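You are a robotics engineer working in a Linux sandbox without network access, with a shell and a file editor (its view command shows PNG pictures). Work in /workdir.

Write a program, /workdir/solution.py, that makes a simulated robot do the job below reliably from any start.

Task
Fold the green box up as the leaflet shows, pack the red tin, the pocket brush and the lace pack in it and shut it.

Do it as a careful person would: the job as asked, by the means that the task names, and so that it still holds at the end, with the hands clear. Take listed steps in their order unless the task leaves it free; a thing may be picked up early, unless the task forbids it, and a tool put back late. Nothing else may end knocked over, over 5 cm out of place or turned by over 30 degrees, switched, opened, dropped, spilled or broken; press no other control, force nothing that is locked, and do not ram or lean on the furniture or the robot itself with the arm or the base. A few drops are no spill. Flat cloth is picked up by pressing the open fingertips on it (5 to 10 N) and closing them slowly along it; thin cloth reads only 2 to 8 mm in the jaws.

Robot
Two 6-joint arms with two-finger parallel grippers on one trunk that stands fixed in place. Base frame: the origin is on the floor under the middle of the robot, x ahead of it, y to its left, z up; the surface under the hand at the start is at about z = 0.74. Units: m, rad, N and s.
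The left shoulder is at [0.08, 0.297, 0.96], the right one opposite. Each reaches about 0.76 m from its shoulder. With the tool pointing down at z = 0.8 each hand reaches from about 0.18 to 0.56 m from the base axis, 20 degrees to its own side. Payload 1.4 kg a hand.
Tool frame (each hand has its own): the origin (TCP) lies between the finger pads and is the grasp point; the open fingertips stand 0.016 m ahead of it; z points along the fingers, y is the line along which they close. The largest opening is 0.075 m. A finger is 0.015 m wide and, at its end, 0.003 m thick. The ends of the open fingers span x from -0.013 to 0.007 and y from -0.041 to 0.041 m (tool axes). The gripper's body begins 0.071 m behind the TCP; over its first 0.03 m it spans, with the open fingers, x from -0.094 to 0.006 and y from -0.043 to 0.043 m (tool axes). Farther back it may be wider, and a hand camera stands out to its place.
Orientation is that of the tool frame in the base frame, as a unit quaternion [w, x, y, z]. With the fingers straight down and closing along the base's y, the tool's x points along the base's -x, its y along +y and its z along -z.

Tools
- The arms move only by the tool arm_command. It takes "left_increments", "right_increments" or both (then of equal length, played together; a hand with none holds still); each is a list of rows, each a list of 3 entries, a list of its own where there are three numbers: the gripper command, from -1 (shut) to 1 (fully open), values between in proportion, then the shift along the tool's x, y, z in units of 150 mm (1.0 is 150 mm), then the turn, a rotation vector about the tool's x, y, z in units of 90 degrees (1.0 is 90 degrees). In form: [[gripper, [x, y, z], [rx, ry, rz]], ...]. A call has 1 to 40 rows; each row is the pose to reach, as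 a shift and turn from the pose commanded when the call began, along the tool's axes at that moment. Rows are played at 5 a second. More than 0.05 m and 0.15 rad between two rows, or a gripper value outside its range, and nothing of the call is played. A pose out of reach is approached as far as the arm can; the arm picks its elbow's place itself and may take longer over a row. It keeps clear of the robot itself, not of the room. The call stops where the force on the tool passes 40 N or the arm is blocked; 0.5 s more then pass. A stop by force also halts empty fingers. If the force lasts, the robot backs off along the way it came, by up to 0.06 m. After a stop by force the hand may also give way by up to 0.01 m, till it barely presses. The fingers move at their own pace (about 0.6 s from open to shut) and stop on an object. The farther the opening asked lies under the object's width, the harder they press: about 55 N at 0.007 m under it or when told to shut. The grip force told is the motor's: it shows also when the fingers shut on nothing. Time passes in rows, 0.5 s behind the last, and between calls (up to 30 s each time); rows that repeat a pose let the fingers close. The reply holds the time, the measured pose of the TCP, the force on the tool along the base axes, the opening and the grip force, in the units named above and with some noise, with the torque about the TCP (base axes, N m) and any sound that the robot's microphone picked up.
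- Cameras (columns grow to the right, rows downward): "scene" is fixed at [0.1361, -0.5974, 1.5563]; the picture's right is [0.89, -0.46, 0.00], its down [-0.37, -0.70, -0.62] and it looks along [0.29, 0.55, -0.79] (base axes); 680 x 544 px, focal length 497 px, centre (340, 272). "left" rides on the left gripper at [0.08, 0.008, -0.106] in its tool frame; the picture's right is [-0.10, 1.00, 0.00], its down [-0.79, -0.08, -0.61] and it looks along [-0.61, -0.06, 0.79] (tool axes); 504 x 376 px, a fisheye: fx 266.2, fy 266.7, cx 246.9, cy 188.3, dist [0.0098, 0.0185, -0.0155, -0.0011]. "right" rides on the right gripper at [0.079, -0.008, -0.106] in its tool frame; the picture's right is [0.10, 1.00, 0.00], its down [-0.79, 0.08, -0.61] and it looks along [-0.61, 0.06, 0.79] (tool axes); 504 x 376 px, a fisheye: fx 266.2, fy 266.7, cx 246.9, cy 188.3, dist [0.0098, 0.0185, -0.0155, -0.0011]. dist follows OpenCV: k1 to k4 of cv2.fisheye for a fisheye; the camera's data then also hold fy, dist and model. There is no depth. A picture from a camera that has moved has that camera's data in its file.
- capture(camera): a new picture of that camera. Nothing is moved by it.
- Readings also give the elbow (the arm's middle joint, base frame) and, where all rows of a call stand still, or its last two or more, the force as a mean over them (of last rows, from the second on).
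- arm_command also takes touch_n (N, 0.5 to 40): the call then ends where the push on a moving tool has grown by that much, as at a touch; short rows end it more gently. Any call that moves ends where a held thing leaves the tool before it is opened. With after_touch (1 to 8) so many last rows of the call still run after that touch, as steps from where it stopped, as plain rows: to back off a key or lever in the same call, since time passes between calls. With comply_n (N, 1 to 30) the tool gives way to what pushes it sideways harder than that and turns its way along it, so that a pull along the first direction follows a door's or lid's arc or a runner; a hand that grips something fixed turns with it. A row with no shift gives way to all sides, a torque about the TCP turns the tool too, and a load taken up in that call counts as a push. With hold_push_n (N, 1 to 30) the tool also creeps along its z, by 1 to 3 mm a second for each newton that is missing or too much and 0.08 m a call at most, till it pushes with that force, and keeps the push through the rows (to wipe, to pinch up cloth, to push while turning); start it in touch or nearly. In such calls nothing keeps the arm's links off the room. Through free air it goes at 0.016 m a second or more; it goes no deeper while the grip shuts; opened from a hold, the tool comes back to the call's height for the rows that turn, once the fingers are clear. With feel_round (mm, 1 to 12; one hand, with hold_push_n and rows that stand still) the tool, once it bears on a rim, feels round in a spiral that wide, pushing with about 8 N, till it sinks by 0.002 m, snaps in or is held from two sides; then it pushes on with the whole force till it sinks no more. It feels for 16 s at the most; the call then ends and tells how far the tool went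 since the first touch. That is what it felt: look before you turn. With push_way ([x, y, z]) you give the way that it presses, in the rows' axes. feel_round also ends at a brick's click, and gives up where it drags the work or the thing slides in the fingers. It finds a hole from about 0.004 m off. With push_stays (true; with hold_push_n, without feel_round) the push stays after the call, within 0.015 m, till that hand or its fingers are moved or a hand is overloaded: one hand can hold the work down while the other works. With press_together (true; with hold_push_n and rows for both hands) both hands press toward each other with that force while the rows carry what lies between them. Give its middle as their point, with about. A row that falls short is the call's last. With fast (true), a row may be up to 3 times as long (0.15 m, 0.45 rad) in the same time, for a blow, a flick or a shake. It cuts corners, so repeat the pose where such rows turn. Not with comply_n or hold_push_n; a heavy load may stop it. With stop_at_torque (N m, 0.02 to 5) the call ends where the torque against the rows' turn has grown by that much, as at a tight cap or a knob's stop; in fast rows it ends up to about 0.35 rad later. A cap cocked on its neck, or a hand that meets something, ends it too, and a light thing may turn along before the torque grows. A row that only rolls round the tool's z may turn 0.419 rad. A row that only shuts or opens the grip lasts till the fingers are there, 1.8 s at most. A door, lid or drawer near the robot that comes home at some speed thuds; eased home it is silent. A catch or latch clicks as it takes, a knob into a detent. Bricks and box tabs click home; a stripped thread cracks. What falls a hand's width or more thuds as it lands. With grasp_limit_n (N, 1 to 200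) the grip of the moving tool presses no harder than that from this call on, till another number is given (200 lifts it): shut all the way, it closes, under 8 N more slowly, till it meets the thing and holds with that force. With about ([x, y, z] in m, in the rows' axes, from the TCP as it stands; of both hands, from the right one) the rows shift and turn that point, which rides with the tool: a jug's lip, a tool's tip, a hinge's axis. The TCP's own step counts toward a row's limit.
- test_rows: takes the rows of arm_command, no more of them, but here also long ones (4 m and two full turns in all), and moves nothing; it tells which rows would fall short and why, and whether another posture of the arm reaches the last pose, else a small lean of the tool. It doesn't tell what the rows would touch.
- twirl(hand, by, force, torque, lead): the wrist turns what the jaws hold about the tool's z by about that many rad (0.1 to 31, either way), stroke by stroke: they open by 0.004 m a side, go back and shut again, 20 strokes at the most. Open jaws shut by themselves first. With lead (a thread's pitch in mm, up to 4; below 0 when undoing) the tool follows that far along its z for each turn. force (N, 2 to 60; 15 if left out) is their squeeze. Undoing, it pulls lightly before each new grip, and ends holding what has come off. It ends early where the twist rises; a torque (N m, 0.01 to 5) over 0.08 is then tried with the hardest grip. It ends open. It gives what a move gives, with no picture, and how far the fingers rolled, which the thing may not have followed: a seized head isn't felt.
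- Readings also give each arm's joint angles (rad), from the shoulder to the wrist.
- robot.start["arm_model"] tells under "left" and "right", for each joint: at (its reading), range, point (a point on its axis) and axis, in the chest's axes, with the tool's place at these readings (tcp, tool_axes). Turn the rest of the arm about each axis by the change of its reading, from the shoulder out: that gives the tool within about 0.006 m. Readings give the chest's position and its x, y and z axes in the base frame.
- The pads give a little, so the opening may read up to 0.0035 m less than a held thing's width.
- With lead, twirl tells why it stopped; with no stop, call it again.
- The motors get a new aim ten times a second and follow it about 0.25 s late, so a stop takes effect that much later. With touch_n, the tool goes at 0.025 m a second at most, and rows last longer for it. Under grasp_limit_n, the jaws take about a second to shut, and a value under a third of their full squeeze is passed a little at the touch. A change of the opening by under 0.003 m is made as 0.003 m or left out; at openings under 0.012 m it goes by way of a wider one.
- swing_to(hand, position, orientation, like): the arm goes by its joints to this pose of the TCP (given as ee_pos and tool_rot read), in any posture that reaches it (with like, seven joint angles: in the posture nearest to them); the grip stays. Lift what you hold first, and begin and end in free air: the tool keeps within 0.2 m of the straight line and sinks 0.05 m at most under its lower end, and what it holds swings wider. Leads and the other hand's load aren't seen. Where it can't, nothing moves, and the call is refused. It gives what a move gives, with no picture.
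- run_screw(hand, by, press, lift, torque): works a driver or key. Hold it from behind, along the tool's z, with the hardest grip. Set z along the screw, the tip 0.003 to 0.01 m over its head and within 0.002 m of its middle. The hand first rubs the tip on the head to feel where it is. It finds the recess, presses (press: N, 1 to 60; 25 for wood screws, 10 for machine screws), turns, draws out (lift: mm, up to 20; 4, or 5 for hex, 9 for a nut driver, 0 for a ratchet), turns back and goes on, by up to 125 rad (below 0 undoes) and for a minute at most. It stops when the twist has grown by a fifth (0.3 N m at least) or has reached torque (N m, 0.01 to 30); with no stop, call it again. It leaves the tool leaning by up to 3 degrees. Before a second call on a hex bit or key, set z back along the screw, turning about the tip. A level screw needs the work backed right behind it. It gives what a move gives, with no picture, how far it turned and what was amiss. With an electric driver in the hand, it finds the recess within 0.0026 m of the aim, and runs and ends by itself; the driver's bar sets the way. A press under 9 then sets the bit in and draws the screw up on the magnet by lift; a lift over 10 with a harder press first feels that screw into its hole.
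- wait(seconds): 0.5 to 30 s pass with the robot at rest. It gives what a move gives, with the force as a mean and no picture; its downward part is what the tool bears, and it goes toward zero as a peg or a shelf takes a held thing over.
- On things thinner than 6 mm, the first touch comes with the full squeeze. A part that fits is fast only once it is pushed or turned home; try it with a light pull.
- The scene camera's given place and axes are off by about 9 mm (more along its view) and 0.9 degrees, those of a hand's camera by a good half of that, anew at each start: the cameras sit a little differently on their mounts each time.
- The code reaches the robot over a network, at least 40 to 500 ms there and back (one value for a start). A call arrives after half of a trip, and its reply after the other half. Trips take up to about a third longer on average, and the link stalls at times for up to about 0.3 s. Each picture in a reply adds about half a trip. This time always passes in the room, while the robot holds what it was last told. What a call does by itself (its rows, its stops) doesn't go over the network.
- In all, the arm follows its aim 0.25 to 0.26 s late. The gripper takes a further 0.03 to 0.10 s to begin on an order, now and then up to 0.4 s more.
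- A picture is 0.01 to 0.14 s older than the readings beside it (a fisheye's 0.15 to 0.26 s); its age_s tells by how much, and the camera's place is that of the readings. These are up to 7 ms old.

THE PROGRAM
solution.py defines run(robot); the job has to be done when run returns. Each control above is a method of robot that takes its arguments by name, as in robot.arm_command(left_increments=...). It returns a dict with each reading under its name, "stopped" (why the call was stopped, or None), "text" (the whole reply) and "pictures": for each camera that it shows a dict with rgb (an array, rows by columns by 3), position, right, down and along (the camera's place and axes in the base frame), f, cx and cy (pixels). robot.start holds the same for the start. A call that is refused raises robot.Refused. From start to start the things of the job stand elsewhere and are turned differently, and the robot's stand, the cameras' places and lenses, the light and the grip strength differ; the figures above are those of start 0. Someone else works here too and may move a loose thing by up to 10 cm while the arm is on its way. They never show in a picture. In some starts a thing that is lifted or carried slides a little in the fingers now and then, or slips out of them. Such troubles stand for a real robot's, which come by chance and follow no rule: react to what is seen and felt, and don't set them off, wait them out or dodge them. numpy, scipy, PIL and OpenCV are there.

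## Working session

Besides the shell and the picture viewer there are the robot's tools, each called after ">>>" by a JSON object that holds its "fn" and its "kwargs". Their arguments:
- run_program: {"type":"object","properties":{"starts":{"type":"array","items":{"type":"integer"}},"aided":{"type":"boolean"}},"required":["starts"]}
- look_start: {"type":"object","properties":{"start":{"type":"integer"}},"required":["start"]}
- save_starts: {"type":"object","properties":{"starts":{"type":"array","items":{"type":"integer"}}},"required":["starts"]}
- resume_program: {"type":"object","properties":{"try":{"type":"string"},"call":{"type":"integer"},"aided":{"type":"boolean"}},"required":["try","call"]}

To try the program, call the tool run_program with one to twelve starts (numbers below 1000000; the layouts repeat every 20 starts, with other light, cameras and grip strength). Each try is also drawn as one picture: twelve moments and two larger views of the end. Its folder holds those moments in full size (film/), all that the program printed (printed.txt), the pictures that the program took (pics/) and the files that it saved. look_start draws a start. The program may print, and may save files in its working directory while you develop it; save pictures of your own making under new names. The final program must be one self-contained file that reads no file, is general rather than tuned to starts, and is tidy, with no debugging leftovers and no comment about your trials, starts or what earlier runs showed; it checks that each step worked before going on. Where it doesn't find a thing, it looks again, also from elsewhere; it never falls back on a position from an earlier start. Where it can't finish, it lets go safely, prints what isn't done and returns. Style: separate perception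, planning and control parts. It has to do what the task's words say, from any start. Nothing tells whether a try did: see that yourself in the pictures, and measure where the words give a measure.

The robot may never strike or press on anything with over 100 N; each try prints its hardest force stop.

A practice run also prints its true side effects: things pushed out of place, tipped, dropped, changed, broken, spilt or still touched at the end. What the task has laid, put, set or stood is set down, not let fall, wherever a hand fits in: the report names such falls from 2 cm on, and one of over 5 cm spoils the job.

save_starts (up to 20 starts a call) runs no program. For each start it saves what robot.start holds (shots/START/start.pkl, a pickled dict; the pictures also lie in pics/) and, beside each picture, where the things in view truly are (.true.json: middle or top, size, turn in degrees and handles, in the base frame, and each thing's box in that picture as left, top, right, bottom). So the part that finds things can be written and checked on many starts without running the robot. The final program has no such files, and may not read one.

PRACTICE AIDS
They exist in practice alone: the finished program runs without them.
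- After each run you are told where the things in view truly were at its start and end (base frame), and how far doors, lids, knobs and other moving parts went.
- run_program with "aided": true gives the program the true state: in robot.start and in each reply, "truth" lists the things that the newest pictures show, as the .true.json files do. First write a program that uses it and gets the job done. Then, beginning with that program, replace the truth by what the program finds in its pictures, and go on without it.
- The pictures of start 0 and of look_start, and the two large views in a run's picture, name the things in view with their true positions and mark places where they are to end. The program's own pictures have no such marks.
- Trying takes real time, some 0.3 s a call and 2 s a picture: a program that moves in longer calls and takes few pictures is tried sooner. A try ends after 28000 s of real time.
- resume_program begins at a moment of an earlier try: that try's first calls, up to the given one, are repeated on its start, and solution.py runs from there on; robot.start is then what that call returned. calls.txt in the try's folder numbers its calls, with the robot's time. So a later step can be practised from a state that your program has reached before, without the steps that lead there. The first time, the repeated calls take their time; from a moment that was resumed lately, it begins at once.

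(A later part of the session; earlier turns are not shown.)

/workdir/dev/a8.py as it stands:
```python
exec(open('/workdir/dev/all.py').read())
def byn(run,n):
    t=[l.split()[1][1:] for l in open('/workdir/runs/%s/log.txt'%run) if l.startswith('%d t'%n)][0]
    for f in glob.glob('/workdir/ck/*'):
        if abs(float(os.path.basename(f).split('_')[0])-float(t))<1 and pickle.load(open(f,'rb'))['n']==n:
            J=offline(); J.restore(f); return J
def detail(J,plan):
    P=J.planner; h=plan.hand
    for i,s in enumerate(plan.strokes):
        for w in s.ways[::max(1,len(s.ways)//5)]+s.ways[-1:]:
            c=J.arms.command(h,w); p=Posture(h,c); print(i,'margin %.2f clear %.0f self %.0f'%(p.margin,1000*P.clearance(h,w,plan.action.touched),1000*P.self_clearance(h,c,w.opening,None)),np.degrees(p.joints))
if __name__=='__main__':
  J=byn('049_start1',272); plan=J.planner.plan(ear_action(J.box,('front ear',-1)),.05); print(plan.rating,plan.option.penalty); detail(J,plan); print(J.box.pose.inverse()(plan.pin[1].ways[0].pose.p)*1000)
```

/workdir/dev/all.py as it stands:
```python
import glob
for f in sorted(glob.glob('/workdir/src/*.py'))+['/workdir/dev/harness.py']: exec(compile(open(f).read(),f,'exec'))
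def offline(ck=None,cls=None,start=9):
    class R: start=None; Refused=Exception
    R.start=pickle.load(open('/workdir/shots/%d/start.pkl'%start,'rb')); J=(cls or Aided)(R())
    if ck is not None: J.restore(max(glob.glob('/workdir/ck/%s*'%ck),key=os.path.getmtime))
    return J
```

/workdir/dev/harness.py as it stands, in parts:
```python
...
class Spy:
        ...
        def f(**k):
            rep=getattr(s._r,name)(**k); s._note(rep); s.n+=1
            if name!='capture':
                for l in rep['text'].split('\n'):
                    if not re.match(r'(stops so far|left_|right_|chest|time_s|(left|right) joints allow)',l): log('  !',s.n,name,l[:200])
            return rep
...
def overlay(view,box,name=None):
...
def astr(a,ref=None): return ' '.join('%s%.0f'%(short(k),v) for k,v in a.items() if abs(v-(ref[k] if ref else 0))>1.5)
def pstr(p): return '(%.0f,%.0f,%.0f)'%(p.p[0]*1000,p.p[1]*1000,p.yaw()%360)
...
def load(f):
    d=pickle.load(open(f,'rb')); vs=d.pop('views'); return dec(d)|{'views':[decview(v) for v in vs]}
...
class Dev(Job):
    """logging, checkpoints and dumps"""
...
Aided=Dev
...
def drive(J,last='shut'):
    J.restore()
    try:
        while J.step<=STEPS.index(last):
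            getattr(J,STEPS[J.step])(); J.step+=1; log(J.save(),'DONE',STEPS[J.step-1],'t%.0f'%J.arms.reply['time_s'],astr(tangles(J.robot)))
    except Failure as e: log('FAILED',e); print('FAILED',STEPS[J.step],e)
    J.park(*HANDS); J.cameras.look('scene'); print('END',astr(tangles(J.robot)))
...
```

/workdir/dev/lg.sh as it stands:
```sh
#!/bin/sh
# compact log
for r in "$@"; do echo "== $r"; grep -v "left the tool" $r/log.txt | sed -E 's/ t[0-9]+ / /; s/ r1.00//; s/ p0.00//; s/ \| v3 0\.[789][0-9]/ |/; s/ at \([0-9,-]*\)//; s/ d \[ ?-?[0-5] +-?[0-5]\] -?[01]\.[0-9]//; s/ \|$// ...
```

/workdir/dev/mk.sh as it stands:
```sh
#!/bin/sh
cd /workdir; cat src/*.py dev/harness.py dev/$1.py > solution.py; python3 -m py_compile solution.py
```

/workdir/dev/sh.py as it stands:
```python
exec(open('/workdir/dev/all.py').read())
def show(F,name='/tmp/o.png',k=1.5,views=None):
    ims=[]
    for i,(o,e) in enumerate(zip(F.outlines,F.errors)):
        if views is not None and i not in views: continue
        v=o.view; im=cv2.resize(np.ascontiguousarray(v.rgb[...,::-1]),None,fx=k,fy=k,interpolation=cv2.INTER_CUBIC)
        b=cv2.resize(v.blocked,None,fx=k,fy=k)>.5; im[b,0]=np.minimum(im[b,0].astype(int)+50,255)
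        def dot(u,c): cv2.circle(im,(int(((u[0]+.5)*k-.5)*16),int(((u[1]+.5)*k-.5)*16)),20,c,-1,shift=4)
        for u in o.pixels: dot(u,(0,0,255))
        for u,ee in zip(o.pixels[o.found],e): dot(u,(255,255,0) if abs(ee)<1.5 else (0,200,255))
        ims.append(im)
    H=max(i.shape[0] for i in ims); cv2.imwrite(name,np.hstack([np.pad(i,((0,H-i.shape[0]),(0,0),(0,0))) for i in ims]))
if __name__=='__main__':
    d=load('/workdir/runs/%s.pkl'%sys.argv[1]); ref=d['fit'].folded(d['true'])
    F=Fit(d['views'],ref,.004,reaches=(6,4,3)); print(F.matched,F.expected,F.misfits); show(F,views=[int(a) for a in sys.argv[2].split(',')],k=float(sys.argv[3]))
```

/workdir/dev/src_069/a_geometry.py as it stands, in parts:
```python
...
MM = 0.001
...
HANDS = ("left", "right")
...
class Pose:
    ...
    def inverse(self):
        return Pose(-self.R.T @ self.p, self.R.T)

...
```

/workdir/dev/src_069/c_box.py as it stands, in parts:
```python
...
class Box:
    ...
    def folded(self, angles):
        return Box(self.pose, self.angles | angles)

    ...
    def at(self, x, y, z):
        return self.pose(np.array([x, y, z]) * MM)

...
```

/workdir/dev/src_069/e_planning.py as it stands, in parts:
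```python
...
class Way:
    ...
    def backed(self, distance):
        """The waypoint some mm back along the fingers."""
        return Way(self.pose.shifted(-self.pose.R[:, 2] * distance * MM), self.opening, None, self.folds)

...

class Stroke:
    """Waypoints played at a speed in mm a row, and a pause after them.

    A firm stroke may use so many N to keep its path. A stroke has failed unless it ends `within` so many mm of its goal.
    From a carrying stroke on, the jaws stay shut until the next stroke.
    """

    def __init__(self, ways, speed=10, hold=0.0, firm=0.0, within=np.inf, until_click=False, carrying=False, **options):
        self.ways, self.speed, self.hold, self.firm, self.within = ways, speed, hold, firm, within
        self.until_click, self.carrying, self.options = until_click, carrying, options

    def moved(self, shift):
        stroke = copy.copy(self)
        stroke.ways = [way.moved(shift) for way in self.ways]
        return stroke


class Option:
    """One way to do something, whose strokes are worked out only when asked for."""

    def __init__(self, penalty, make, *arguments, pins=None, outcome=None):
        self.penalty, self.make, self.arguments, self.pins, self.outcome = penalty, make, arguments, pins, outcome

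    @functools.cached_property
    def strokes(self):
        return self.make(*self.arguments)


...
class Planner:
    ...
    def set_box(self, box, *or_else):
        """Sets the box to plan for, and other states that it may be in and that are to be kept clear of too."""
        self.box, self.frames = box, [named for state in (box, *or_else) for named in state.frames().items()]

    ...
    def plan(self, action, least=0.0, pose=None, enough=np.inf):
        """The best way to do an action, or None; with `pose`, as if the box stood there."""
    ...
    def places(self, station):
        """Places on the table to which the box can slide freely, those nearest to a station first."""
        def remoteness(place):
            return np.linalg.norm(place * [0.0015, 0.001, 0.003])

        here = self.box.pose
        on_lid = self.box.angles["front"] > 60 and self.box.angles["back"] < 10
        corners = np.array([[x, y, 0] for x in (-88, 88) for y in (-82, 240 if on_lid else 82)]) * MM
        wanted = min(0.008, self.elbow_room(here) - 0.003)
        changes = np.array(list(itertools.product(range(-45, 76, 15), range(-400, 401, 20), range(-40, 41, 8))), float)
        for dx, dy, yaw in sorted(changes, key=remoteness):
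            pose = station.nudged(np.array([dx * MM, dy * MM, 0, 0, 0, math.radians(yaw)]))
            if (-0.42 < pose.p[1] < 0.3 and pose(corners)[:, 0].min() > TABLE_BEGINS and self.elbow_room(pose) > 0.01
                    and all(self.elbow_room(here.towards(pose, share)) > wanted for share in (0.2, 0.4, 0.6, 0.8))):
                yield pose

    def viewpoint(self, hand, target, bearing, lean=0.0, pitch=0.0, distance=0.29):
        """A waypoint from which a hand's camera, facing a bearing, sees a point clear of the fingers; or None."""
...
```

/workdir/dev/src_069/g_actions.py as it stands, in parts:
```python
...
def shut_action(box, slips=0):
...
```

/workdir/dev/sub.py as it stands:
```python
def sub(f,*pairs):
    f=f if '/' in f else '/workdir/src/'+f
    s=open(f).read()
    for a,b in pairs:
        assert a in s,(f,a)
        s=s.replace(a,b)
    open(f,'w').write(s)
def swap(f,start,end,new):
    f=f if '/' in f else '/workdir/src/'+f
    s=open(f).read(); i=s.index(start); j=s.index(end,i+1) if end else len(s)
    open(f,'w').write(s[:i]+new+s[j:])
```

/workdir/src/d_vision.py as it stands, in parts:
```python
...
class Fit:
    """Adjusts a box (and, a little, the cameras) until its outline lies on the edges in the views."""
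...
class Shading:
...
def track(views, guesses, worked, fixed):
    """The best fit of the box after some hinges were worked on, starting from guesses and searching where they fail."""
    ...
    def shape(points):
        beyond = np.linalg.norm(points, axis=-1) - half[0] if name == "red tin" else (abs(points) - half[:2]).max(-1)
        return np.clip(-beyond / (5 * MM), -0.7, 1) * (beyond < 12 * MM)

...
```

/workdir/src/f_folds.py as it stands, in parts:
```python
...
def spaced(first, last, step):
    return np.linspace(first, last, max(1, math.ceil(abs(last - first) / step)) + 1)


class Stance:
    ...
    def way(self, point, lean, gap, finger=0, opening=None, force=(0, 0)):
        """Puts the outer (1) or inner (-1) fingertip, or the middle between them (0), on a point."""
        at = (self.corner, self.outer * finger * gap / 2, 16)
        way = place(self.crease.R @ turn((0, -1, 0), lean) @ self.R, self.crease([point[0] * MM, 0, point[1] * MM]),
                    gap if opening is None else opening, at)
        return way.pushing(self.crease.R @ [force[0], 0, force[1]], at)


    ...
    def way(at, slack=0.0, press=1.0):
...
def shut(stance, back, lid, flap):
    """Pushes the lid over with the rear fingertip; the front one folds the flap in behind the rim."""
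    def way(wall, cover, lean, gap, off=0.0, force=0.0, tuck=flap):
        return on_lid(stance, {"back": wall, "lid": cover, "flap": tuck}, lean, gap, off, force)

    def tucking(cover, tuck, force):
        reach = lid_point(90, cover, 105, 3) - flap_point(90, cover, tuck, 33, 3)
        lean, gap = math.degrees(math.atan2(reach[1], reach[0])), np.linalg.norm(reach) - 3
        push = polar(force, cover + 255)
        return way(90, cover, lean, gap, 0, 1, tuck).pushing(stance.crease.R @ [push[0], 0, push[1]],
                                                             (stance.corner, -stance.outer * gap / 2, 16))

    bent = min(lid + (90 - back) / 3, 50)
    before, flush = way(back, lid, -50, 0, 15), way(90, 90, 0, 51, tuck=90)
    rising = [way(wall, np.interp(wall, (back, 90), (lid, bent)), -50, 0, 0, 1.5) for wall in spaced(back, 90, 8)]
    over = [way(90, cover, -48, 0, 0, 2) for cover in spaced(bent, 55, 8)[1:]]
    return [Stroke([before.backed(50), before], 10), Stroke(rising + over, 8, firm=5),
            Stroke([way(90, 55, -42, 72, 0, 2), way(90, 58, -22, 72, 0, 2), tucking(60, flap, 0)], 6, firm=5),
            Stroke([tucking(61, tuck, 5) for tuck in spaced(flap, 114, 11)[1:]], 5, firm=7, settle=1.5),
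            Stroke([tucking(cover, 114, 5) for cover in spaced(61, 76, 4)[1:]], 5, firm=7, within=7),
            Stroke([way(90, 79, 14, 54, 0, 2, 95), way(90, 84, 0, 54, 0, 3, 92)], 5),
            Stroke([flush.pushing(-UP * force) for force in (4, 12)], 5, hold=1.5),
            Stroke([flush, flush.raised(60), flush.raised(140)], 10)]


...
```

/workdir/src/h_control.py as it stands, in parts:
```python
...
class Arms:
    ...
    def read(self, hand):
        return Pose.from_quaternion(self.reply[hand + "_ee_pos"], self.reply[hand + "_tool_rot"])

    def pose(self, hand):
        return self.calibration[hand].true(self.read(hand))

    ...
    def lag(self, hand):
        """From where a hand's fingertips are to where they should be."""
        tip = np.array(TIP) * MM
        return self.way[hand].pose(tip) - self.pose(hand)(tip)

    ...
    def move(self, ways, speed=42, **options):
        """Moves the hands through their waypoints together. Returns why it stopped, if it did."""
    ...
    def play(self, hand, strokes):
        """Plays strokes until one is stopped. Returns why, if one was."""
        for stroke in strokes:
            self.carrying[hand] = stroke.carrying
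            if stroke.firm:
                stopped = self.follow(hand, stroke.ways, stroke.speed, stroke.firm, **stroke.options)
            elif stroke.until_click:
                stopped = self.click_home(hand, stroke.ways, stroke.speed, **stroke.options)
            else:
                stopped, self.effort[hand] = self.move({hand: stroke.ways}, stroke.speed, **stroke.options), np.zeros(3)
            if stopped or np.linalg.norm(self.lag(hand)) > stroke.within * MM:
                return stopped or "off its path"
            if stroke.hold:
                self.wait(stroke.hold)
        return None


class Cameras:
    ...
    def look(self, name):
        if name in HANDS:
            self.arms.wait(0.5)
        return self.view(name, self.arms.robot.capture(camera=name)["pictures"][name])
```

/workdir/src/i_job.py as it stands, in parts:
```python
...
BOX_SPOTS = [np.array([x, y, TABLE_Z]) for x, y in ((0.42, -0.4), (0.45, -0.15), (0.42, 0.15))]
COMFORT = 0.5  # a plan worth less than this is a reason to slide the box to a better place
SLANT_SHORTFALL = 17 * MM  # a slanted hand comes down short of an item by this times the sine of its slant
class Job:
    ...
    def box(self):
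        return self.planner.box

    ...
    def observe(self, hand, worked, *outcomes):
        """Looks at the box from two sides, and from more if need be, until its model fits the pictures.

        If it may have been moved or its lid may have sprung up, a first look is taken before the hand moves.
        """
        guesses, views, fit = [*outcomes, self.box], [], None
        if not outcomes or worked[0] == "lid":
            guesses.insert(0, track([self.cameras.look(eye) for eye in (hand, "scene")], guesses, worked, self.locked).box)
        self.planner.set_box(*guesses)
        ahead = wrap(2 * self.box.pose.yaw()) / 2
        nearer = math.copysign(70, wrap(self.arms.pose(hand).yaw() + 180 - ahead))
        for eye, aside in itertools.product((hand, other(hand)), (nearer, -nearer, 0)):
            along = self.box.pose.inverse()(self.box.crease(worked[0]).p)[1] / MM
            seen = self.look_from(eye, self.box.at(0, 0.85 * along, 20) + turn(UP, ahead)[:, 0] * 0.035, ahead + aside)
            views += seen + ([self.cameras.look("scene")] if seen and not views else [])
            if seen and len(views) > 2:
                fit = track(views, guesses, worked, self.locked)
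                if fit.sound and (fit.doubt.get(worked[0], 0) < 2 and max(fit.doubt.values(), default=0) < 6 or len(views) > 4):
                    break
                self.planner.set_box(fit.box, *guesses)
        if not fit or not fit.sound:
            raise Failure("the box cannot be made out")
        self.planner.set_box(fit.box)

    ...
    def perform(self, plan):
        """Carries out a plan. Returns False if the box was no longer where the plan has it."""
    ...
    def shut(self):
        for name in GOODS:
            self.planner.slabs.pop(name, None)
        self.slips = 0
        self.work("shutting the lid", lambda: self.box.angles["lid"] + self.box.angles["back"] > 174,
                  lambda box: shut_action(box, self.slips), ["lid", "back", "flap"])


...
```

>>> {"fn": "resume_program", "kwargs": {"try": "065_start30", "call": 979, "aided": true}}

```text
start 30: the program crashed; ended at 2334 s after 0 calls; force stops 0; side effects: none; picture: runs/070_start30/film.png
truly, at the start (base frame, m): green box middle [0.285, -0.21, 0.741], turned -163.0 degrees; red tin middle [0.405, 0.219, 0.757], turned 135.0 degrees; green box inside top [0.285, -0.212, 0.743], turned -163.0 degrees; pocket brush middle [0.344, 0.159, 0.758], turned 135.0 degrees; lace pack middle [0.287, 0.103, 0.756], turned 135.0 degrees; goods board middle [0.351, 0.166, 0.744], turned 135.0 degrees; green box left side middle [0.4, -0.175, 0.741], turned to 0.0 degrees (shut 90.0, open 0.0); green box inner wall middle [0.234, -0.042, 0.741], turned to -0.0 degrees (shut 90.0, open 0.0); green box left front ear middle [0.369, -0.072, 0.741], turned to -0.0 degrees (shut 90.0, open 0.0); green box back wall middle [0.317, -0.316, 0.741], turned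 to -0.0 degrees (shut 90.0, open 0.0); green box left back ear middle [0.431, -0.278, 0.741], turned to 0.0 degrees (shut 90.0, open 0.0); green box front wall middle [0.253, -0.104, 0.741], turned to -0.0 degrees (shut 90.0, open 0.0); green box wall top middle [0.243, -0.073, 0.741], turned to -0.0 degrees (shut 90.0, open 0.0); green box right side middle [0.169, -0.245, 0.741], turned to -0.0 degrees (shut 90.0, open 0.0); green box right back ear middle [0.201, -0.348, 0.741], turned to 0.0 degrees (shut 90.0, open 0.0); green box right front ear middle [0.138, -0.142, 0.741], turned to -0.0 degrees (shut 90.0, open 0.0)
truly, at the end (base frame, m): green box middle [0.392, -0.158, 0.741], turned 163.0 degrees; red tin middle [0.445, -0.162, 0.752], turned -31.0 degrees; green box inside top [0.391, -0.159, 0.743], turned 163.0 degrees; pocket brush middle [0.357, -0.174, 0.753], turned 163.0 degrees; lace pack middle [0.377, -0.125, 0.751], turned -18.0 degrees; green box right front ear middle [0.354, -0.065, 0.771], turned to 89.6 degrees (shut 90.0, open 0.0); green box right side middle [0.304, -0.132, 0.771], turned to 89.6 degrees (shut 90.0, open 0.0); green box wall top middle [0.414, -0.082, 0.799], turned to 93.4 degrees (shut 90.0, open 0.0); green box right lid wing middle [0.289, -0.204, 0.858], turned to 93.4 degrees (shut 90.0, open 0.0); green box inner wall middle [0.413, -0.086, 0.771], turned to 85.9 degrees (shut 90.0, open 0.0); green box front wall middle [0.415, -0.079, 0.771], turned to 89.5 degrees (shut 90.0, open 0.0); green box lid flap middle [0.377, -0.208, 0.945], turned to 48.2 degrees (shut 90.0, open 0.0); green box right back ear middle [0.31, -0.216, 0.771], turned to 88.6 degrees (shut 90.0, open 0.0); green box lid middle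 [0.365, -0.249, 0.861], turned to 54.0 degrees (shut 90.0, open 0.0); green box left front ear middle [0.474, -0.1, 0.771], turned to 89.6 degrees (shut 90.0, open 0.0); green box back wall middle [0.363, -0.253, 0.765], turned to 52.2 degrees (shut 90.0, open 0.0)
truly, parts that move: green box left side turns from 90 (shut) to 0 (open) degrees: 0 at the start, 0 to 148.2 on the way, 89.7 at the end; green box inner wall turns from 90 (shut) to 0 (open) degrees: -0 at the start, -0 to 109.9 on the way, 85.9 at the end; green box left front ear turns from 90 (shut) to 0 (open) degrees: -0 at the start, -27.8 to 151.2 on the way, 89.6 at the end; green box back wall turns from 90 (shut) to 0 (open) degrees: -0 at the start, -0.3 to 90.4 on the way, 52.2 at the end; green box left back ear turns from 90 (shut) to 0 (open) degrees: 0 at the start, -27.8 to 150.9 on the way, 88.7 at the end; green box front wall turns from 90 (shut) to 0 (open) degrees: -0 at the start, -1.8 to 90.5 on the way, 89.5 at the end; green box wall top turns from 90 (shut) to 0 (open) degrees: -0 at the start, -4.2 to 98.1 on the way, 93.4 at the end; green box right side turns from 90 (shut) to 0 (open) degrees: -0 at the start, -0 to 153.4 on the way, 89.6 at the end
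nearest ck /workdir/ck/2333.6_0.313_-0.092_0.882_0.174_-0.531_0.989.pkl
Traceback (most recent call last):
  File "solution.py", line 2428, in run
    def run(robot): drive(Aided(robot))
                    ~~~~~^^^^^^^^^^^^^^
  File "solution.py", line 2422, in drive
    getattr(J,STEPS[J.step])(); J.step+=1; log(J.save(),'DONE',STEPS[J.step-1],'t%.0f'%J.arms.reply['time_s'],astr(tangles(J.robot)))
    ~~~~~~~~~~~~~~~~~~~~~~~~^^
  File "solution.py", line 2272, in shut
    self.planner.slabs.pop(name)
    ~~~~~~~~~~~~~~~~~~~~~~^^^^^^
KeyError: 'red tin'
```

```bash
cd /workdir; sh dev/lg.sh runs/070*
```

```text
== runs/070_start30
grep: runs/070_start30/log.txt: No such file or directory
```

```bash
cd /workdir; python3 - <<'E'
exec(open('dev/sub.py').read())
sub('i_job.py',('            self.planner.slabs.pop(name)\n','            self.planner.slabs.pop(name, None)\n'))
E
sh dev/mk.sh x1
```

```text
(no output)
```

>>> {"fn": "resume_program", "kwargs": {"try": "065_start30", "call": 979, "aided": true}}

```text
start 30: the program ran to its end; ended at 2433 s after 44 calls; force stops 0; side effects: none; picture: runs/071_start30/film.png
truly, at the start (base frame, m): green box middle [0.285, -0.21, 0.741], turned -163.0 degrees; red tin middle [0.405, 0.219, 0.757], turned 135.0 degrees; green box inside top [0.285, -0.212, 0.743], turned -163.0 degrees; pocket brush middle [0.344, 0.159, 0.758], turned 135.0 degrees; lace pack middle [0.287, 0.103, 0.756], turned 135.0 degrees; goods board middle [0.351, 0.166, 0.744], turned 135.0 degrees; green box left side middle [0.4, -0.175, 0.741], turned to 0.0 degrees (shut 90.0, open 0.0); green box inner wall middle [0.234, -0.042, 0.741], turned to -0.0 degrees (shut 90.0, open 0.0); green box left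 front ear middle [0.369, -0.072, 0.741], turned to -0.0 degrees (shut 90.0, open 0.0); green box back wall middle [0.317, -0.316, 0.741], turned to -0.0 degrees (shut 90.0, open 0.0); green box left back ear middle [0.431, -0.278, 0.741], turned to 0.0 degrees (shut 90.0, open 0.0); green box front wall middle [0.253, -0.104, 0.741], turned to -0.0 degrees (shut 90.0, open 0.0); green box wall top middle [0.243, -0.073, 0.741], turned to -0.0 degrees (shut 90.0, open 0.0); green box right side middle [0.169, -0.245, 0.741], turned to -0.0 degrees (shut 90.0, open 0.0); green box right back ear middle [0.201, -0.348, 0.741], turned to 0.0 degrees (shut 90.0, open 0.0); green box right front ear middle [0.138, -0.142, 0.741], turned to -0.0 degrees (shut 90.0, open 0.0)
truly, at the end (base frame, m): green box middle [0.447, -0.093, 0.741], turned -147.0 degrees; red tin middle [0.485, -0.057, 0.752], turned 18.0 degrees; green box inside top [0.448, -0.094, 0.743], turned -147.0 degrees; pocket brush middle [0.436, -0.131, 0.753], turned -148.0 degrees; lace pack middle [0.412, -0.083, 0.751], turned 31.0 degrees; goods board middle [0.351, 0.166, 0.744], turned 135.0 degrees; green box right lid wing middle [0.439, -0.239, 0.86], turned to 93.2 degrees (shut 90.0, open 0.0)
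truly, parts that move: green box left side turns from 90 (shut) to 0 (open) degrees: 0 at the start, 0 to 148.2 on the way, 89.7 at the end; green box inner wall turns from 90 (shut) to 0 (open) degrees: -0 at the start, -0 to 109.9 on the way, 85.9 at the end; green box left front ear turns from 90 (shut) to 0 (open) degrees: -0 at the start, -27.8 to 151.2 on the way, 89.6 at the end; green box back wall turns from 90 (shut) to 0 (open) degrees: -0 at the start, -0.3 to 90.4 on the way, 46.7 at the end; green box left back ear turns from 90 (shut) to 0 (open) degrees: 0 at the start, -27.8 to 150.9 on the way, 88.3 at the end; green box front wall turns from 90 (shut) to 0 (open) degrees: -0 at the start, -1.8 to 90.5 on the way, 89.5 at the end; green box wall top turns from 90 (shut) to 0 (open) degrees: -0 at the start, -4.2 to 98.1 on the way, 93.4 at the end; green box right side turns from 90 (shut) to 0 (open) degrees: -0 at the start, -0 to 153.4 on the way, 89.9 at the end
nearest ck /workdir/ck/2333.6_0.313_-0.092_0.882_0.174_-0.531_0.989.pkl
FAILED shut the box cannot be made out
END fr90 ri93 in86 ba47 li51 fl-3 s+90 fe+90 be+89 w+93 s-90 fe-90 be-88 w-93
```

```bash
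cd /workdir; sh dev/lg.sh runs/071*
```

```text
== runs/071_start30
  stopped right off its path [  1.9   0.  -12.1];FAILED the box cannot be made out;
```

View /workdir/runs/071_start30/film.png

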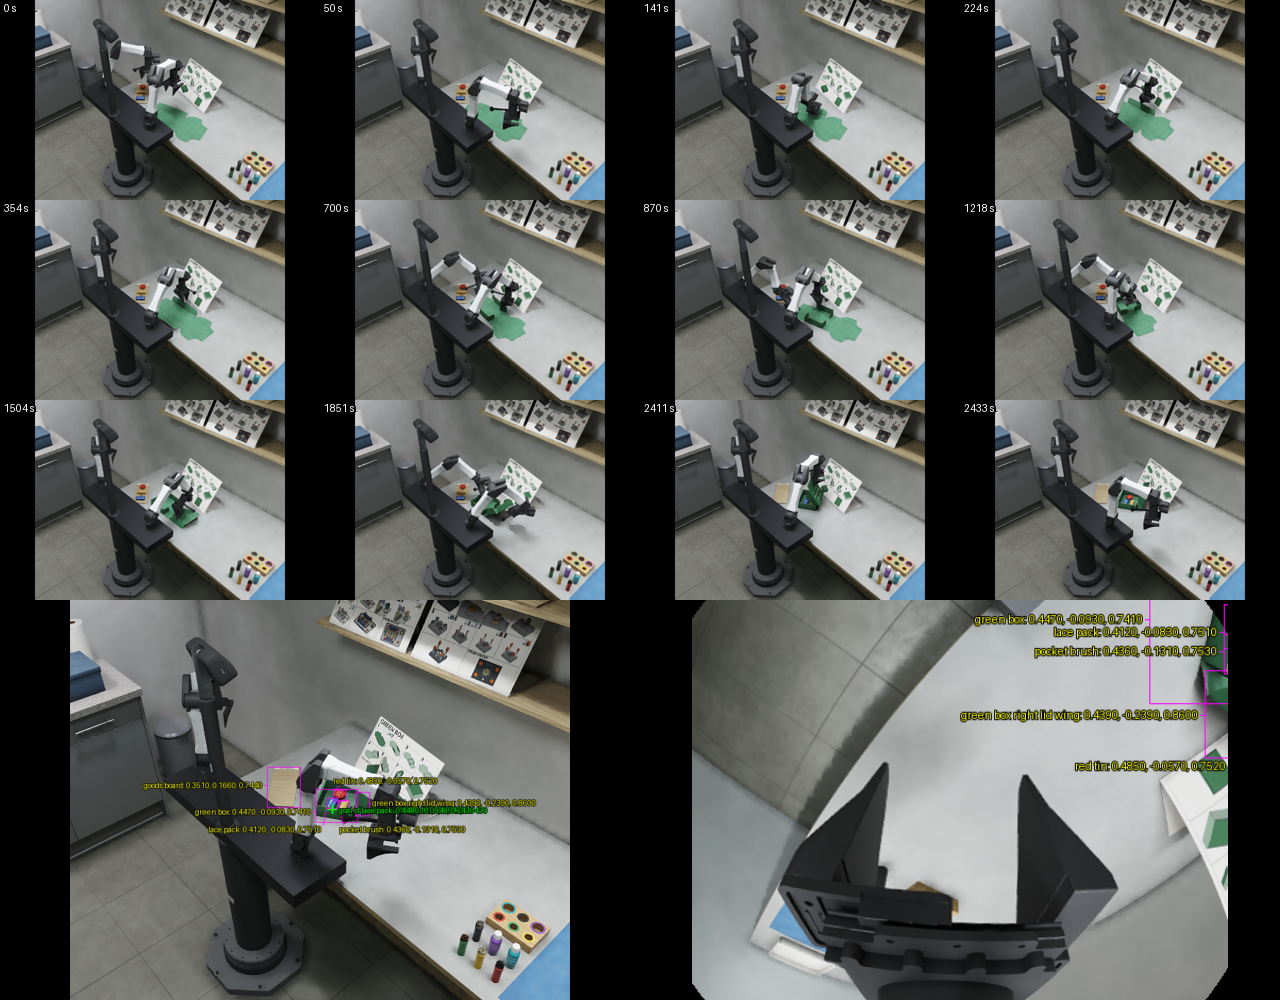

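```bash
cd /workdir; ls runs/071_start30 runs/071_start30/film; tail -46 runs/071_start30/calls.txt | awk '{printf "%s %s %s; ",$1,$2,substr($4,1,3)}'; cat dev/sh2.py dev/x3.py; python3 dev/sh2.py 071_start30/$(basename $(ls runs/071_start30/obs*.pkl | head -1) .pkl)
```

```text
runs/071_start30:
app095.pkl
app096.pkl
calls.txt
film
film.png
log.txt
obs097.pkl
pics
printed.txt
solution.py

runs/071_start30/film:
00_0s.png
01_50s.png
02_141s.png
03_224s.png
04_354s.png
05_700s.png
06_870s.png
07_1218s.png
08_1504s.png
09_1851s.png
10_2411s.png
11_2433s.png
978 2328.3 cap; 979 2333.6 wai; 980 2340.4 arm; 981 2341.7 wai; 982 2342.1 cap; 983 2344.2 arm; 984 2349.0 arm; 985 2351.8 arm; 986 2353.1 wai; 987 2353.4 cap; 988 2355.9 arm; 989 2357.3 arm; 990 2358.8 arm; 991 2360.4 arm; 992 2361.8 arm; 993 2363.3 arm; 994 2364.9 arm; 995 2366.5 arm; 996 2368.8 arm; 997 2370.8 arm; 998 2372.7 arm; 999 2376.0 arm; 1000 2378.1 arm; 1001 2379.3 arm; 1002 2380.5 arm; 1003 2381.8 arm; 1004 2383.6 arm; 1005 2384.8 arm; 1006 2386.3 arm; 1007 2387.7 arm; 1008 2389.1 arm; 1009 2392.4 arm; 1010 2395.2 arm; 1011 2396.6 wai; 1012 2396.9 cap; 1013 2397.4 cap; 1014 2406.6 arm; 1015 2408.7 arm; 1016 2410.1 wai; 1017 2410.5 cap; 1018 2411.0 cap; 1019 2415.4 arm; 1020 2416.7 wai; 1021 2417.0 cap; 1022 2432.0 arm; 1023 2432.4 cap; __name__='x'; exec(open('/workdir/dev/sh.py').read())
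rows=[]
for a in sys.argv[1:]:
    d=load('/workdir/runs/%s.pkl'%a); ref=d['fit'].folded(d['true']) if 'fit' in d else d['box']
    rows.append(np.hstack([cv2.resize(im,None,fx=440/im.shape[0],fy=440/im.shape[0],interpolation=cv2.INTER_AREA)[:440] for im in [overlay(v,ref) for v in d['views'][:3]]]))
W=max(r.shape[1] for r in rows); cv2.imwrite('/tmp/o.png',np.vstack([np.pad(r,((0,0),(0,W-r.shape[1]),(0,0))) for r in rows]))
def run(robot):
    J=Aided(robot); J.restore(); A=J.arms
    for n in GOODS: J.planner.slabs.pop(n,None)
    plan=J.prepare(shut_action); h=plan.hand; g=other(h); st=plan.option.arguments[0]
    J.park(h); pin=J.approach(g,plan.pin); J.cameras.look('scene'); t0=J.true_pose(); A.play(g,pin[:1]); B=J.box.pose.inverse()
    f=lambda v:','.join('%.0f'%x for x in v)
    def pk(tag):
        J.cameras.look('scene'); t=tangles(J.robot); d=t0.inverse()@J.true_pose(); P=B@A.pose(h); W=B@A.way[h].pose; gap=A.gap(h)
        a=lambda P,gap,f:(P(np.array([st.corner*MM,st.outer*f*gap/2,.016]))*1000)[[1,2]]
        print(tag,f([t[k] for k in ('back','lid','flap',('wing',1),('wing',-1))]),'rear',f(a(P,gap,1)),'lag',f(a(P,gap,1)-a(W,A.way[h].opening,1)),'fr',f(a(P,gap,-1)),'pin',f(B(A.pose(g)(np.array(TIP)*MM))*1000),'F',f(B.R@A.force(g)),'box',f([*d.p[:2]*1000,d.yaw(),J.robot.truth['green box'].get('tilt',0)]))
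    pk('over'); A.play(g,[Stroke(pin[1].ways[:1],6)]); pk('down'); A.play(g,pin[1:2]); pk('pin'); S=J.approach(h,plan.strokes)
    print('ck',J.save(),h,plan.action.options.index(plan.option),'%.2f'%plan.rating)
    for k,s in enumerate(S):
        A.play(h,[s]); pk(k)
        if k==4: A.play(g,pin[2:]); pk('off')
```

View /tmp/o.png

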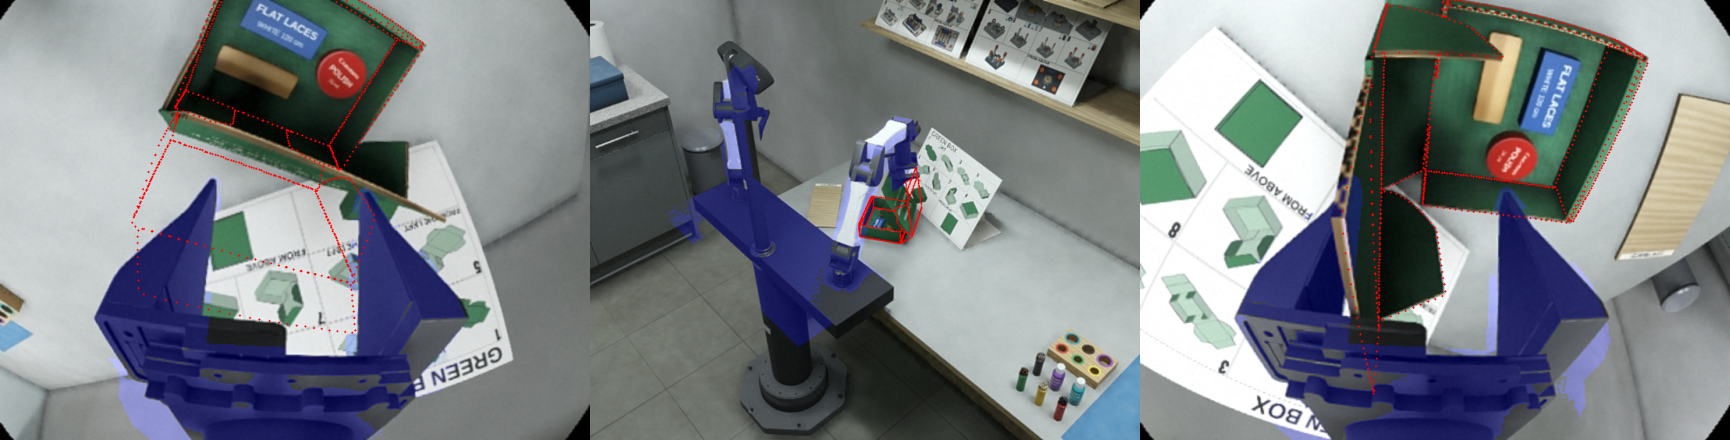

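```bash
cd /workdir; sed -i 's/if (-0.42 < pose.p\[1\]/if (-0.38 < pose.p[1]/' src/e_planning.py; ls runs/071_start30/pics | grep png | tr '\n' ' '; python3 - <<'E'
import cv2,glob,numpy as np
fs=sorted(glob.glob('/workdir/runs/071_start30/pics/*.png'),key=lambda f:int(f.split('/')[-1].split('_')[0]))[-8:-4]; print(fs)
ims=[cv2.imread(f) for f in fs]; ims=[cv2.resize(i[130:400,200:500],(418,376)) if 'scene' in f else i[:,40:460] for i,f in zip(ims,fs)]
cv2.imwrite('/tmp/o.png',np.hstack(ims))
E
```

```text
1053_left.png 1058_right.png 1083_right.png 1084_scene.png 1088_right.png 1089_scene.png 1092_right.png 1094_scene.png ['/workdir/runs/071_start30/pics/1053_left.png', '/workdir/runs/071_start30/pics/1058_right.png', '/workdir/runs/071_start30/pics/1083_right.png', '/workdir/runs/071_start30/pics/1084_scene.png']
```

View /tmp/o.png

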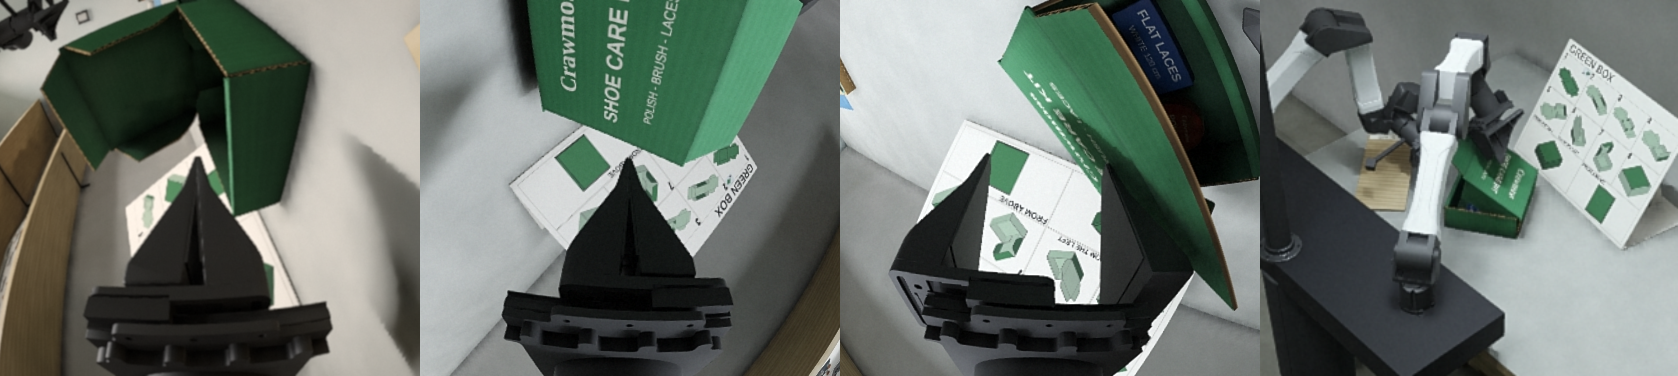

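```bash
cd /workdir; python3 - <<'E'
exec(open('dev/sub.py').read())
swap('e_planning.py','class Stroke:','class Option:','''class Stroke:
    """Waypoints played at a speed in mm a row, and a pause after them.

    A firm stroke may use so many N to keep its path. From a carrying stroke on, the jaws stay shut until the next stroke.
    A stroke has failed unless it ends `within` so many mm of its goal; the hand then backs out by the `retreat`.
    """

    def __init__(self, ways, speed=10, hold=0.0, firm=0.0, within=np.inf, retreat=(), until_click=False, carrying=False,
                 **options):
        self.ways, self.speed, self.hold, self.firm, self.within, self.retreat = ways, speed, hold, firm, within, retreat
        self.until_click, self.carrying, self.options = until_click, carrying, options

    def moved(self, shift):
        stroke = copy.copy(self)
        stroke.ways, stroke.retreat = ([way.moved(shift) for way in ways] for ways in (self.ways, self.retreat))
        return stroke


''')
sub('h_control.py',('''            if stopped or np.linalg.norm(self.lag(hand)) > stroke.within * MM:
                return''','''            if stopped or np.linalg.norm(self.lag(hand)) > stroke.within * MM:
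                if stroke.retreat:
                    self.move({hand: stroke.retreat}, 12)
                return'''))
swap('f_folds.py','    return [Stroke([before.backed(50), before], 10), Stroke(rising + over','            Stroke([way(90, 79, 14','''    reaching = [way(90, 55, -42, 72, 0, 2), way(90, 58, -22, 72, 0, 2), tucking(60, flap, 0)]
    retreat = [*reaching[::-1], way(90, 50, -50, 0, 4), *rising[::-1], before]
    return [Stroke([before.backed(50), before], 10), Stroke(rising + over, 8, firm=5), Stroke(reaching, 6, firm=5),
            Stroke([tucking(61, tuck, 5) for tuck in spaced(flap, 114, 11)[1:]], 5, firm=7, retreat=retreat, settle=1.5),
            Stroke([tucking(cover, 114, 5) for cover in spaced(61, 76, 4)[1:]], 5, firm=7, within=7,
                   retreat=[tucking(61, 114, 5)] + retreat),
''')
sub('i_job.py',('''        guesses, views, fit = [*outcomes, self.box], [], None
        if not outcomes or worked[0] == "lid":
            guesses.insert(0, track([self.cameras.look(eye) for eye in (hand, "scene")], guesses, worked, self.locked).box)
''','''        guesses, views, fit = [*outcomes, self.box], [], None
        sprung = [self.box.folded(SPRUNG_LID)] if worked[0] == "lid" else []
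        if sprung or not outcomes:
            glances = [self.cameras.look(eye) for eye in (hand, "scene")]
            guesses.insert(0, track(glances, guesses + sprung, worked, self.locked).box)
'''),('COMFORT = 0.5 ','SPRUNG_LID = {"back": 50, "lid": 42}  # where a lid that was nearly shut springs back to\nCOMFORT = 0.5 '))
E
cat > dev/x4.py <<'E'
def run(robot):
    J=Aided(robot); perform=J.perform; first=[1]
    def p(plan):
        if plan.action.name=='shut' and first: plan.strokes[4].within=0
        r=perform(plan)
        if r and plan.action.name=='shut': first.clear()
        return r
    Dev.perform=lambda s,plan:p(plan)
    drive(J)
E
sh dev/mk.sh x4; grep "DONE pack" runs/069_start25/log.txt
```

```text
833 DONE pack t1763 fr90 ri94 in85 ba39 fl72 s+91 fe+90 be+89 w+94 s-90 fe-90 be-89 w-94
```

>>> {"fn": "resume_program", "kwargs": {"try": "069_start25", "call": 833, "aided": true}}

```text
start 25: the program ran to its end; ended at 1906 s after 74 calls; force stops 0; side effects: none; picture: runs/072_start25/film.png
truly, at the start (base frame, m): green box middle [0.453, -0.288, 0.741], turned -167.0 degrees; red tin middle [0.592, 0.113, 0.757], turned 38.0 degrees; green box inside top [0.454, -0.29, 0.743], turned -167.0 degrees; pocket brush middle [0.54, 0.18, 0.758], turned 38.0 degrees; lace pack middle [0.49, 0.243, 0.756], turned 38.0 degrees; green box right front ear middle [0.312, -0.21, 0.741], turned to -0.0 degrees (shut 90.0, open 0.0); green box wall top middle [0.422, -0.149, 0.741], turned to -0.0 degrees (shut 90.0, open 0.0); green box inner wall middle [0.415, -0.118, 0.741], turned to 0.0 degrees (shut 90.0, open 0.0); green box front wall middle [0.429, -0.18, 0.741], turned to -0.0 degrees (shut 90.0, open 0.0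); green box right side middle [0.336, -0.315, 0.741], turned to -0.0 degrees (shut 90.0, open 0.0); green box right back ear middle [0.36, -0.42, 0.741], turned to 0.0 degrees (shut 90.0, open 0.0); green box left front ear middle [0.547, -0.157, 0.741], turned to -0.0 degrees (shut 90.0, open 0.0); green box back wall middle [0.478, -0.396, 0.741], turned to -0.0 degrees (shut 90.0, open 0.0); green box left side middle [0.571, -0.262, 0.741], turned to -0.0 degrees (shut 90.0, open 0.0); goods board middle [0.546, 0.172, 0.744], turned 38.0 degrees
truly, at the end (base frame, m): green box middle [0.393, -0.111, 0.741], turned -173.0 degrees; red tin middle [0.448, -0.107, 0.752], turned 44.0 degrees; green box inside top [0.394, -0.113, 0.743], turned -173.0 degrees; pocket brush middle [0.369, -0.145, 0.753], turned 7.0 degrees; lace pack middle [0.371, -0.092, 0.751], turned 7.0 degrees; green box right lid wing middle [0.32, -0.213, 0.864], turned to 94.3 degrees (shut 90.0, open 0.0); green box lid middle [0.408, -0.224, 0.862], turned to 43.8 degrees (shut 90.0, open 0.0); green box lid flap middle [0.404, -0.196, 0.944], turned to 72.8 degrees (shut 90.0, open 0.0); green box right back ear middle [0.342, -0.197, 0.77], turned to 88.9 degrees (shut 90.0, open 0.0); green box back wall middle [0.406, -0.211, 0.764], turned to 49.8 degrees (shut 90.0, open 0.0)
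truly, parts that move: green box right front ear turns from 90 (shut) to 0 (open) degrees: -0 at the start, -51.5 to 151.4 on the way, 89.6 at the end; green box wall top turns from 90 (shut) to 0 (open) degrees: -0 at the start, -4.2 to 98.1 on the way, 93.9 at the end; green box inner wall turns from 90 (shut) to 0 (open) degrees: 0 at the start, 0 to 109.7 on the way, 85.4 at the end; green box front wall turns from 90 (shut) to 0 (open) degrees: -0 at the start, -1.8 to 90.5 on the way, 89.5 at the end; green box right side turns from 90 (shut) to 0 (open) degrees: -0 at the start, -0 to 154.5 on the way, 90.2 at the end; green box right back ear turns from 90 (shut) to 0 (open) degrees: 0 at the start, -51.8 to 150.9 on the way, 88.9 at the end; green box left front ear turns from 90 (shut) to 0 (open) degrees: -0 at the start, -31.7 to 151.1 on the way, 89.6 at the end; green box back wall turns from 90 (shut) to 0 (open) degrees: -0 at the start, -1.4 to 90.4 on the way, 49.8 at the end
FAILED shut the box cannot be made out
END fr90 ri94 in85 ba50 li44 fl73 s+90 fe+90 be+89 w+94 s-90 fe-90 be-89 w-93
```

```bash
cd /workdir; sh dev/lg.sh runs/072*
```

```text
== runs/072_start25
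849 o84 drag r#0: w+96 | v3 0.65;  stopped right off its path [-0.8 -2.2 -1.8];FAILED the box cannot be made out;
```

```bash
cd /workdir; ls runs/072_start25 runs/072_start25/pics | tr '\n' ' '; cat > dev/c2.py <<'E'
exec(open('/workdir/dev/all.py').read())
d=load(sorted(glob.glob('/workdir/runs/072_start25/obs*.pkl'))[-1]); print([v.name for v in d['views']],astr(d['box'].angles),pstr(d['box'].pose),'|',astr(d['fit'].angles),pstr(d['fit'].pose))
F=track(d['views'],[d['box'],d['prev']],d['hinges'],d['fixed']); print(F.matched,F.expected,astr(F.box.angles))
cv2.imwrite('/tmp/o.png',np.hstack([cv2.resize(im,None,fx=400/im.shape[0],fy=400/im.shape[0],interpolation=cv2.INTER_AREA)[:400] for im in [overlay(v,d['fit']) for v in d['views'][:3]]]))
E
python3 dev/c2.py
```

```text
runs/072_start25: app083.pkl app085.pkl app086.pkl calls.txt film film.png log.txt obs084.pkl obs087.pkl pics printed.txt solution.py  runs/072_start25/pics: 899_right.json 899_right.png 907_right.json 907_right.png 908_scene.json 908_scene.png 911_right.json 911_right.png 916_left.json 916_left.png 921_right.json 921_right.png 958_right.json 958_right.png 959_scene.json 959_scene.png 963_right.json 963_right.png 964_scene.json 964_scene.png 968_left.json 968_left.png 970_scene.json 970_scene.png ['right', 'scene', 'left'] fr90 ri90 in90 ba58 li44 fl74 s+90 fe+90 be+88 w+95 s-90 fe-90 be-89 w-97 (384,-120,186) | fr90 ri90 in90 ba67 li42 fl73 s+90 fe+90 be+87 w+95 s-90 fe-90 be-87 w-97 (385,-116,186)
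84 351 fr90 ri90 in90 ba67 li42 fl73 s+90 fe+90 be+87 w+95 s-90 fe-90 be-87 w-97
```

View /tmp/o.png

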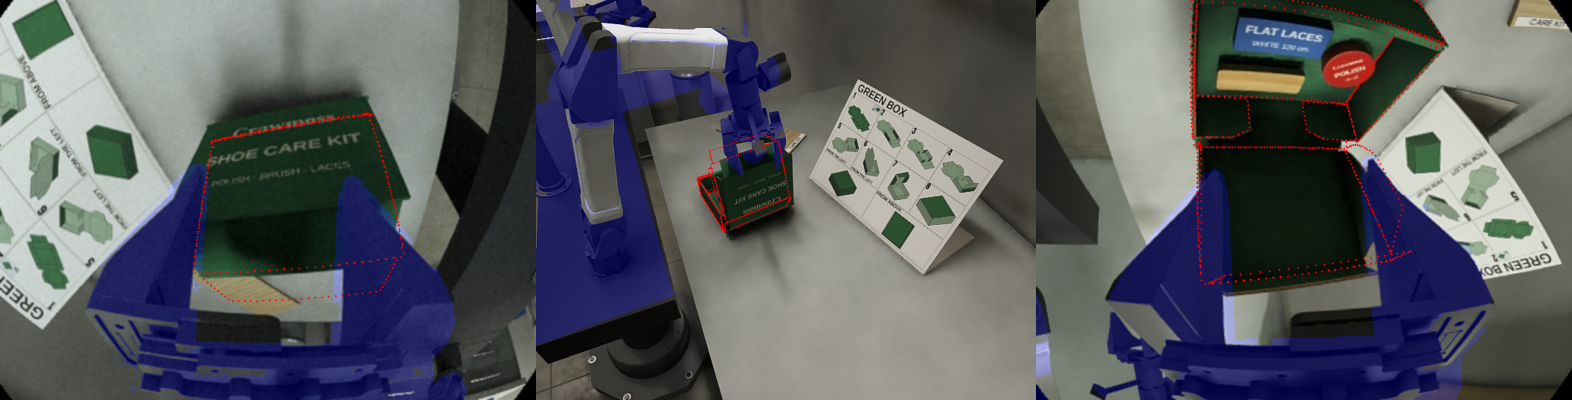

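```bash
cd /workdir; cat > dev/c2.py <<'E'
__name__='x'
exec(open('/workdir/dev/a8.py').read())
log=lambda *a:None
d=load(sorted(glob.glob('/workdir/runs/072_start25/obs*.pkl'))[-1]); print(pstr(d['prev'].pose))
for g in (SPRUNG_LID,{'back':44,'lid':36},{'back':56,'lid':50}):
    F=track(d['views'],[d['box'],d['prev'],d['prev'].folded(g)],d['hinges'],d['fixed']); print(F.matched,F.expected,astr(F.box.angles),pstr(F.box.pose))
    if g is SPRUNG_LID: B=F.box
J=byn('072_start25',849); J.planner.set_box(B)
for h in HANDS:
    print(h,[J.planner.viewpoint(h,B.at(0,100,20)+[.035,0,0],6+a,distance=dd) is not None for dd in(.29,.35) for a in(70,-70,0)])
pl=J.planner.plan(shut_action(B),.05); print(pl and (pl.rating,pl.worth))
cv2.imwrite('/tmp/o.png',np.hstack([cv2.resize(im,None,fx=400/im.shape[0],fy=400/im.shape[0],interpolation=cv2.INTER_AREA)[:400] for im in [overlay(v,B) for v in d['views'][:3]]]))
E
python3 dev/c2.py
```

```text
(388,-118,186)
84 351 fr90 ri90 in90 ba67 li42 fl73 s+90 fe+90 be+87 w+95 s-90 fe-90 be-87 w-97 (385,-116,186)
84 351 fr90 ri90 in90 ba67 li42 fl73 s+90 fe+90 be+87 w+95 s-90 fe-90 be-87 w-97 (385,-116,186)
84 351 fr90 ri90 in90 ba67 li42 fl73 s+90 fe+90 be+87 w+95 s-90 fe-90 be-87 w-97 (385,-116,186)
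left [False, True, False, True, True, True]
right [True, False, False, True, True, True]
(1.0, 0.7416666666666667)
```

```bash
cd /workdir; cat > dev/c2.py <<'E'
exec(open('/workdir/dev/all.py').read())
d=load(sorted(glob.glob('/workdir/runs/072_start25/obs*.pkl'))[-1]); B=d['prev'].folded({'back':50,'lid':44}); print(astr(d['true']))
for v in d['views']:
    F=Fit([v],B,.008,{'back':12,'lid':12,'flap':12}); print(v.name,F.matched,F.expected,astr(F.box.angles,B.angles),pstr(F.box.pose), v.read and B.pose.inverse()(v.read.p)*1000)
cv2.imwrite('/tmp/o.png',np.hstack([cv2.resize(im,None,fx=400/im.shape[0],fy=400/im.shape[0],interpolation=cv2.INTER_AREA)[:400] for im in [overlay(v,B) for v in d['views'][:3]]]))
E
python3 dev/c2.py
```

```text
fr90 ri94 in85 ba50 li44 fl73 s+90 fe+90 be+89 w+94 s-90 fe-90 be-89 w-93
right 132 157 fl73 (386,-118,186) [  1.1 137.8 234.4]
scene 100 172 ba48 fl72 (390,-117,185) None
left 77 101  (386,-117,186) [ 38.  -58.7 172.8]
```

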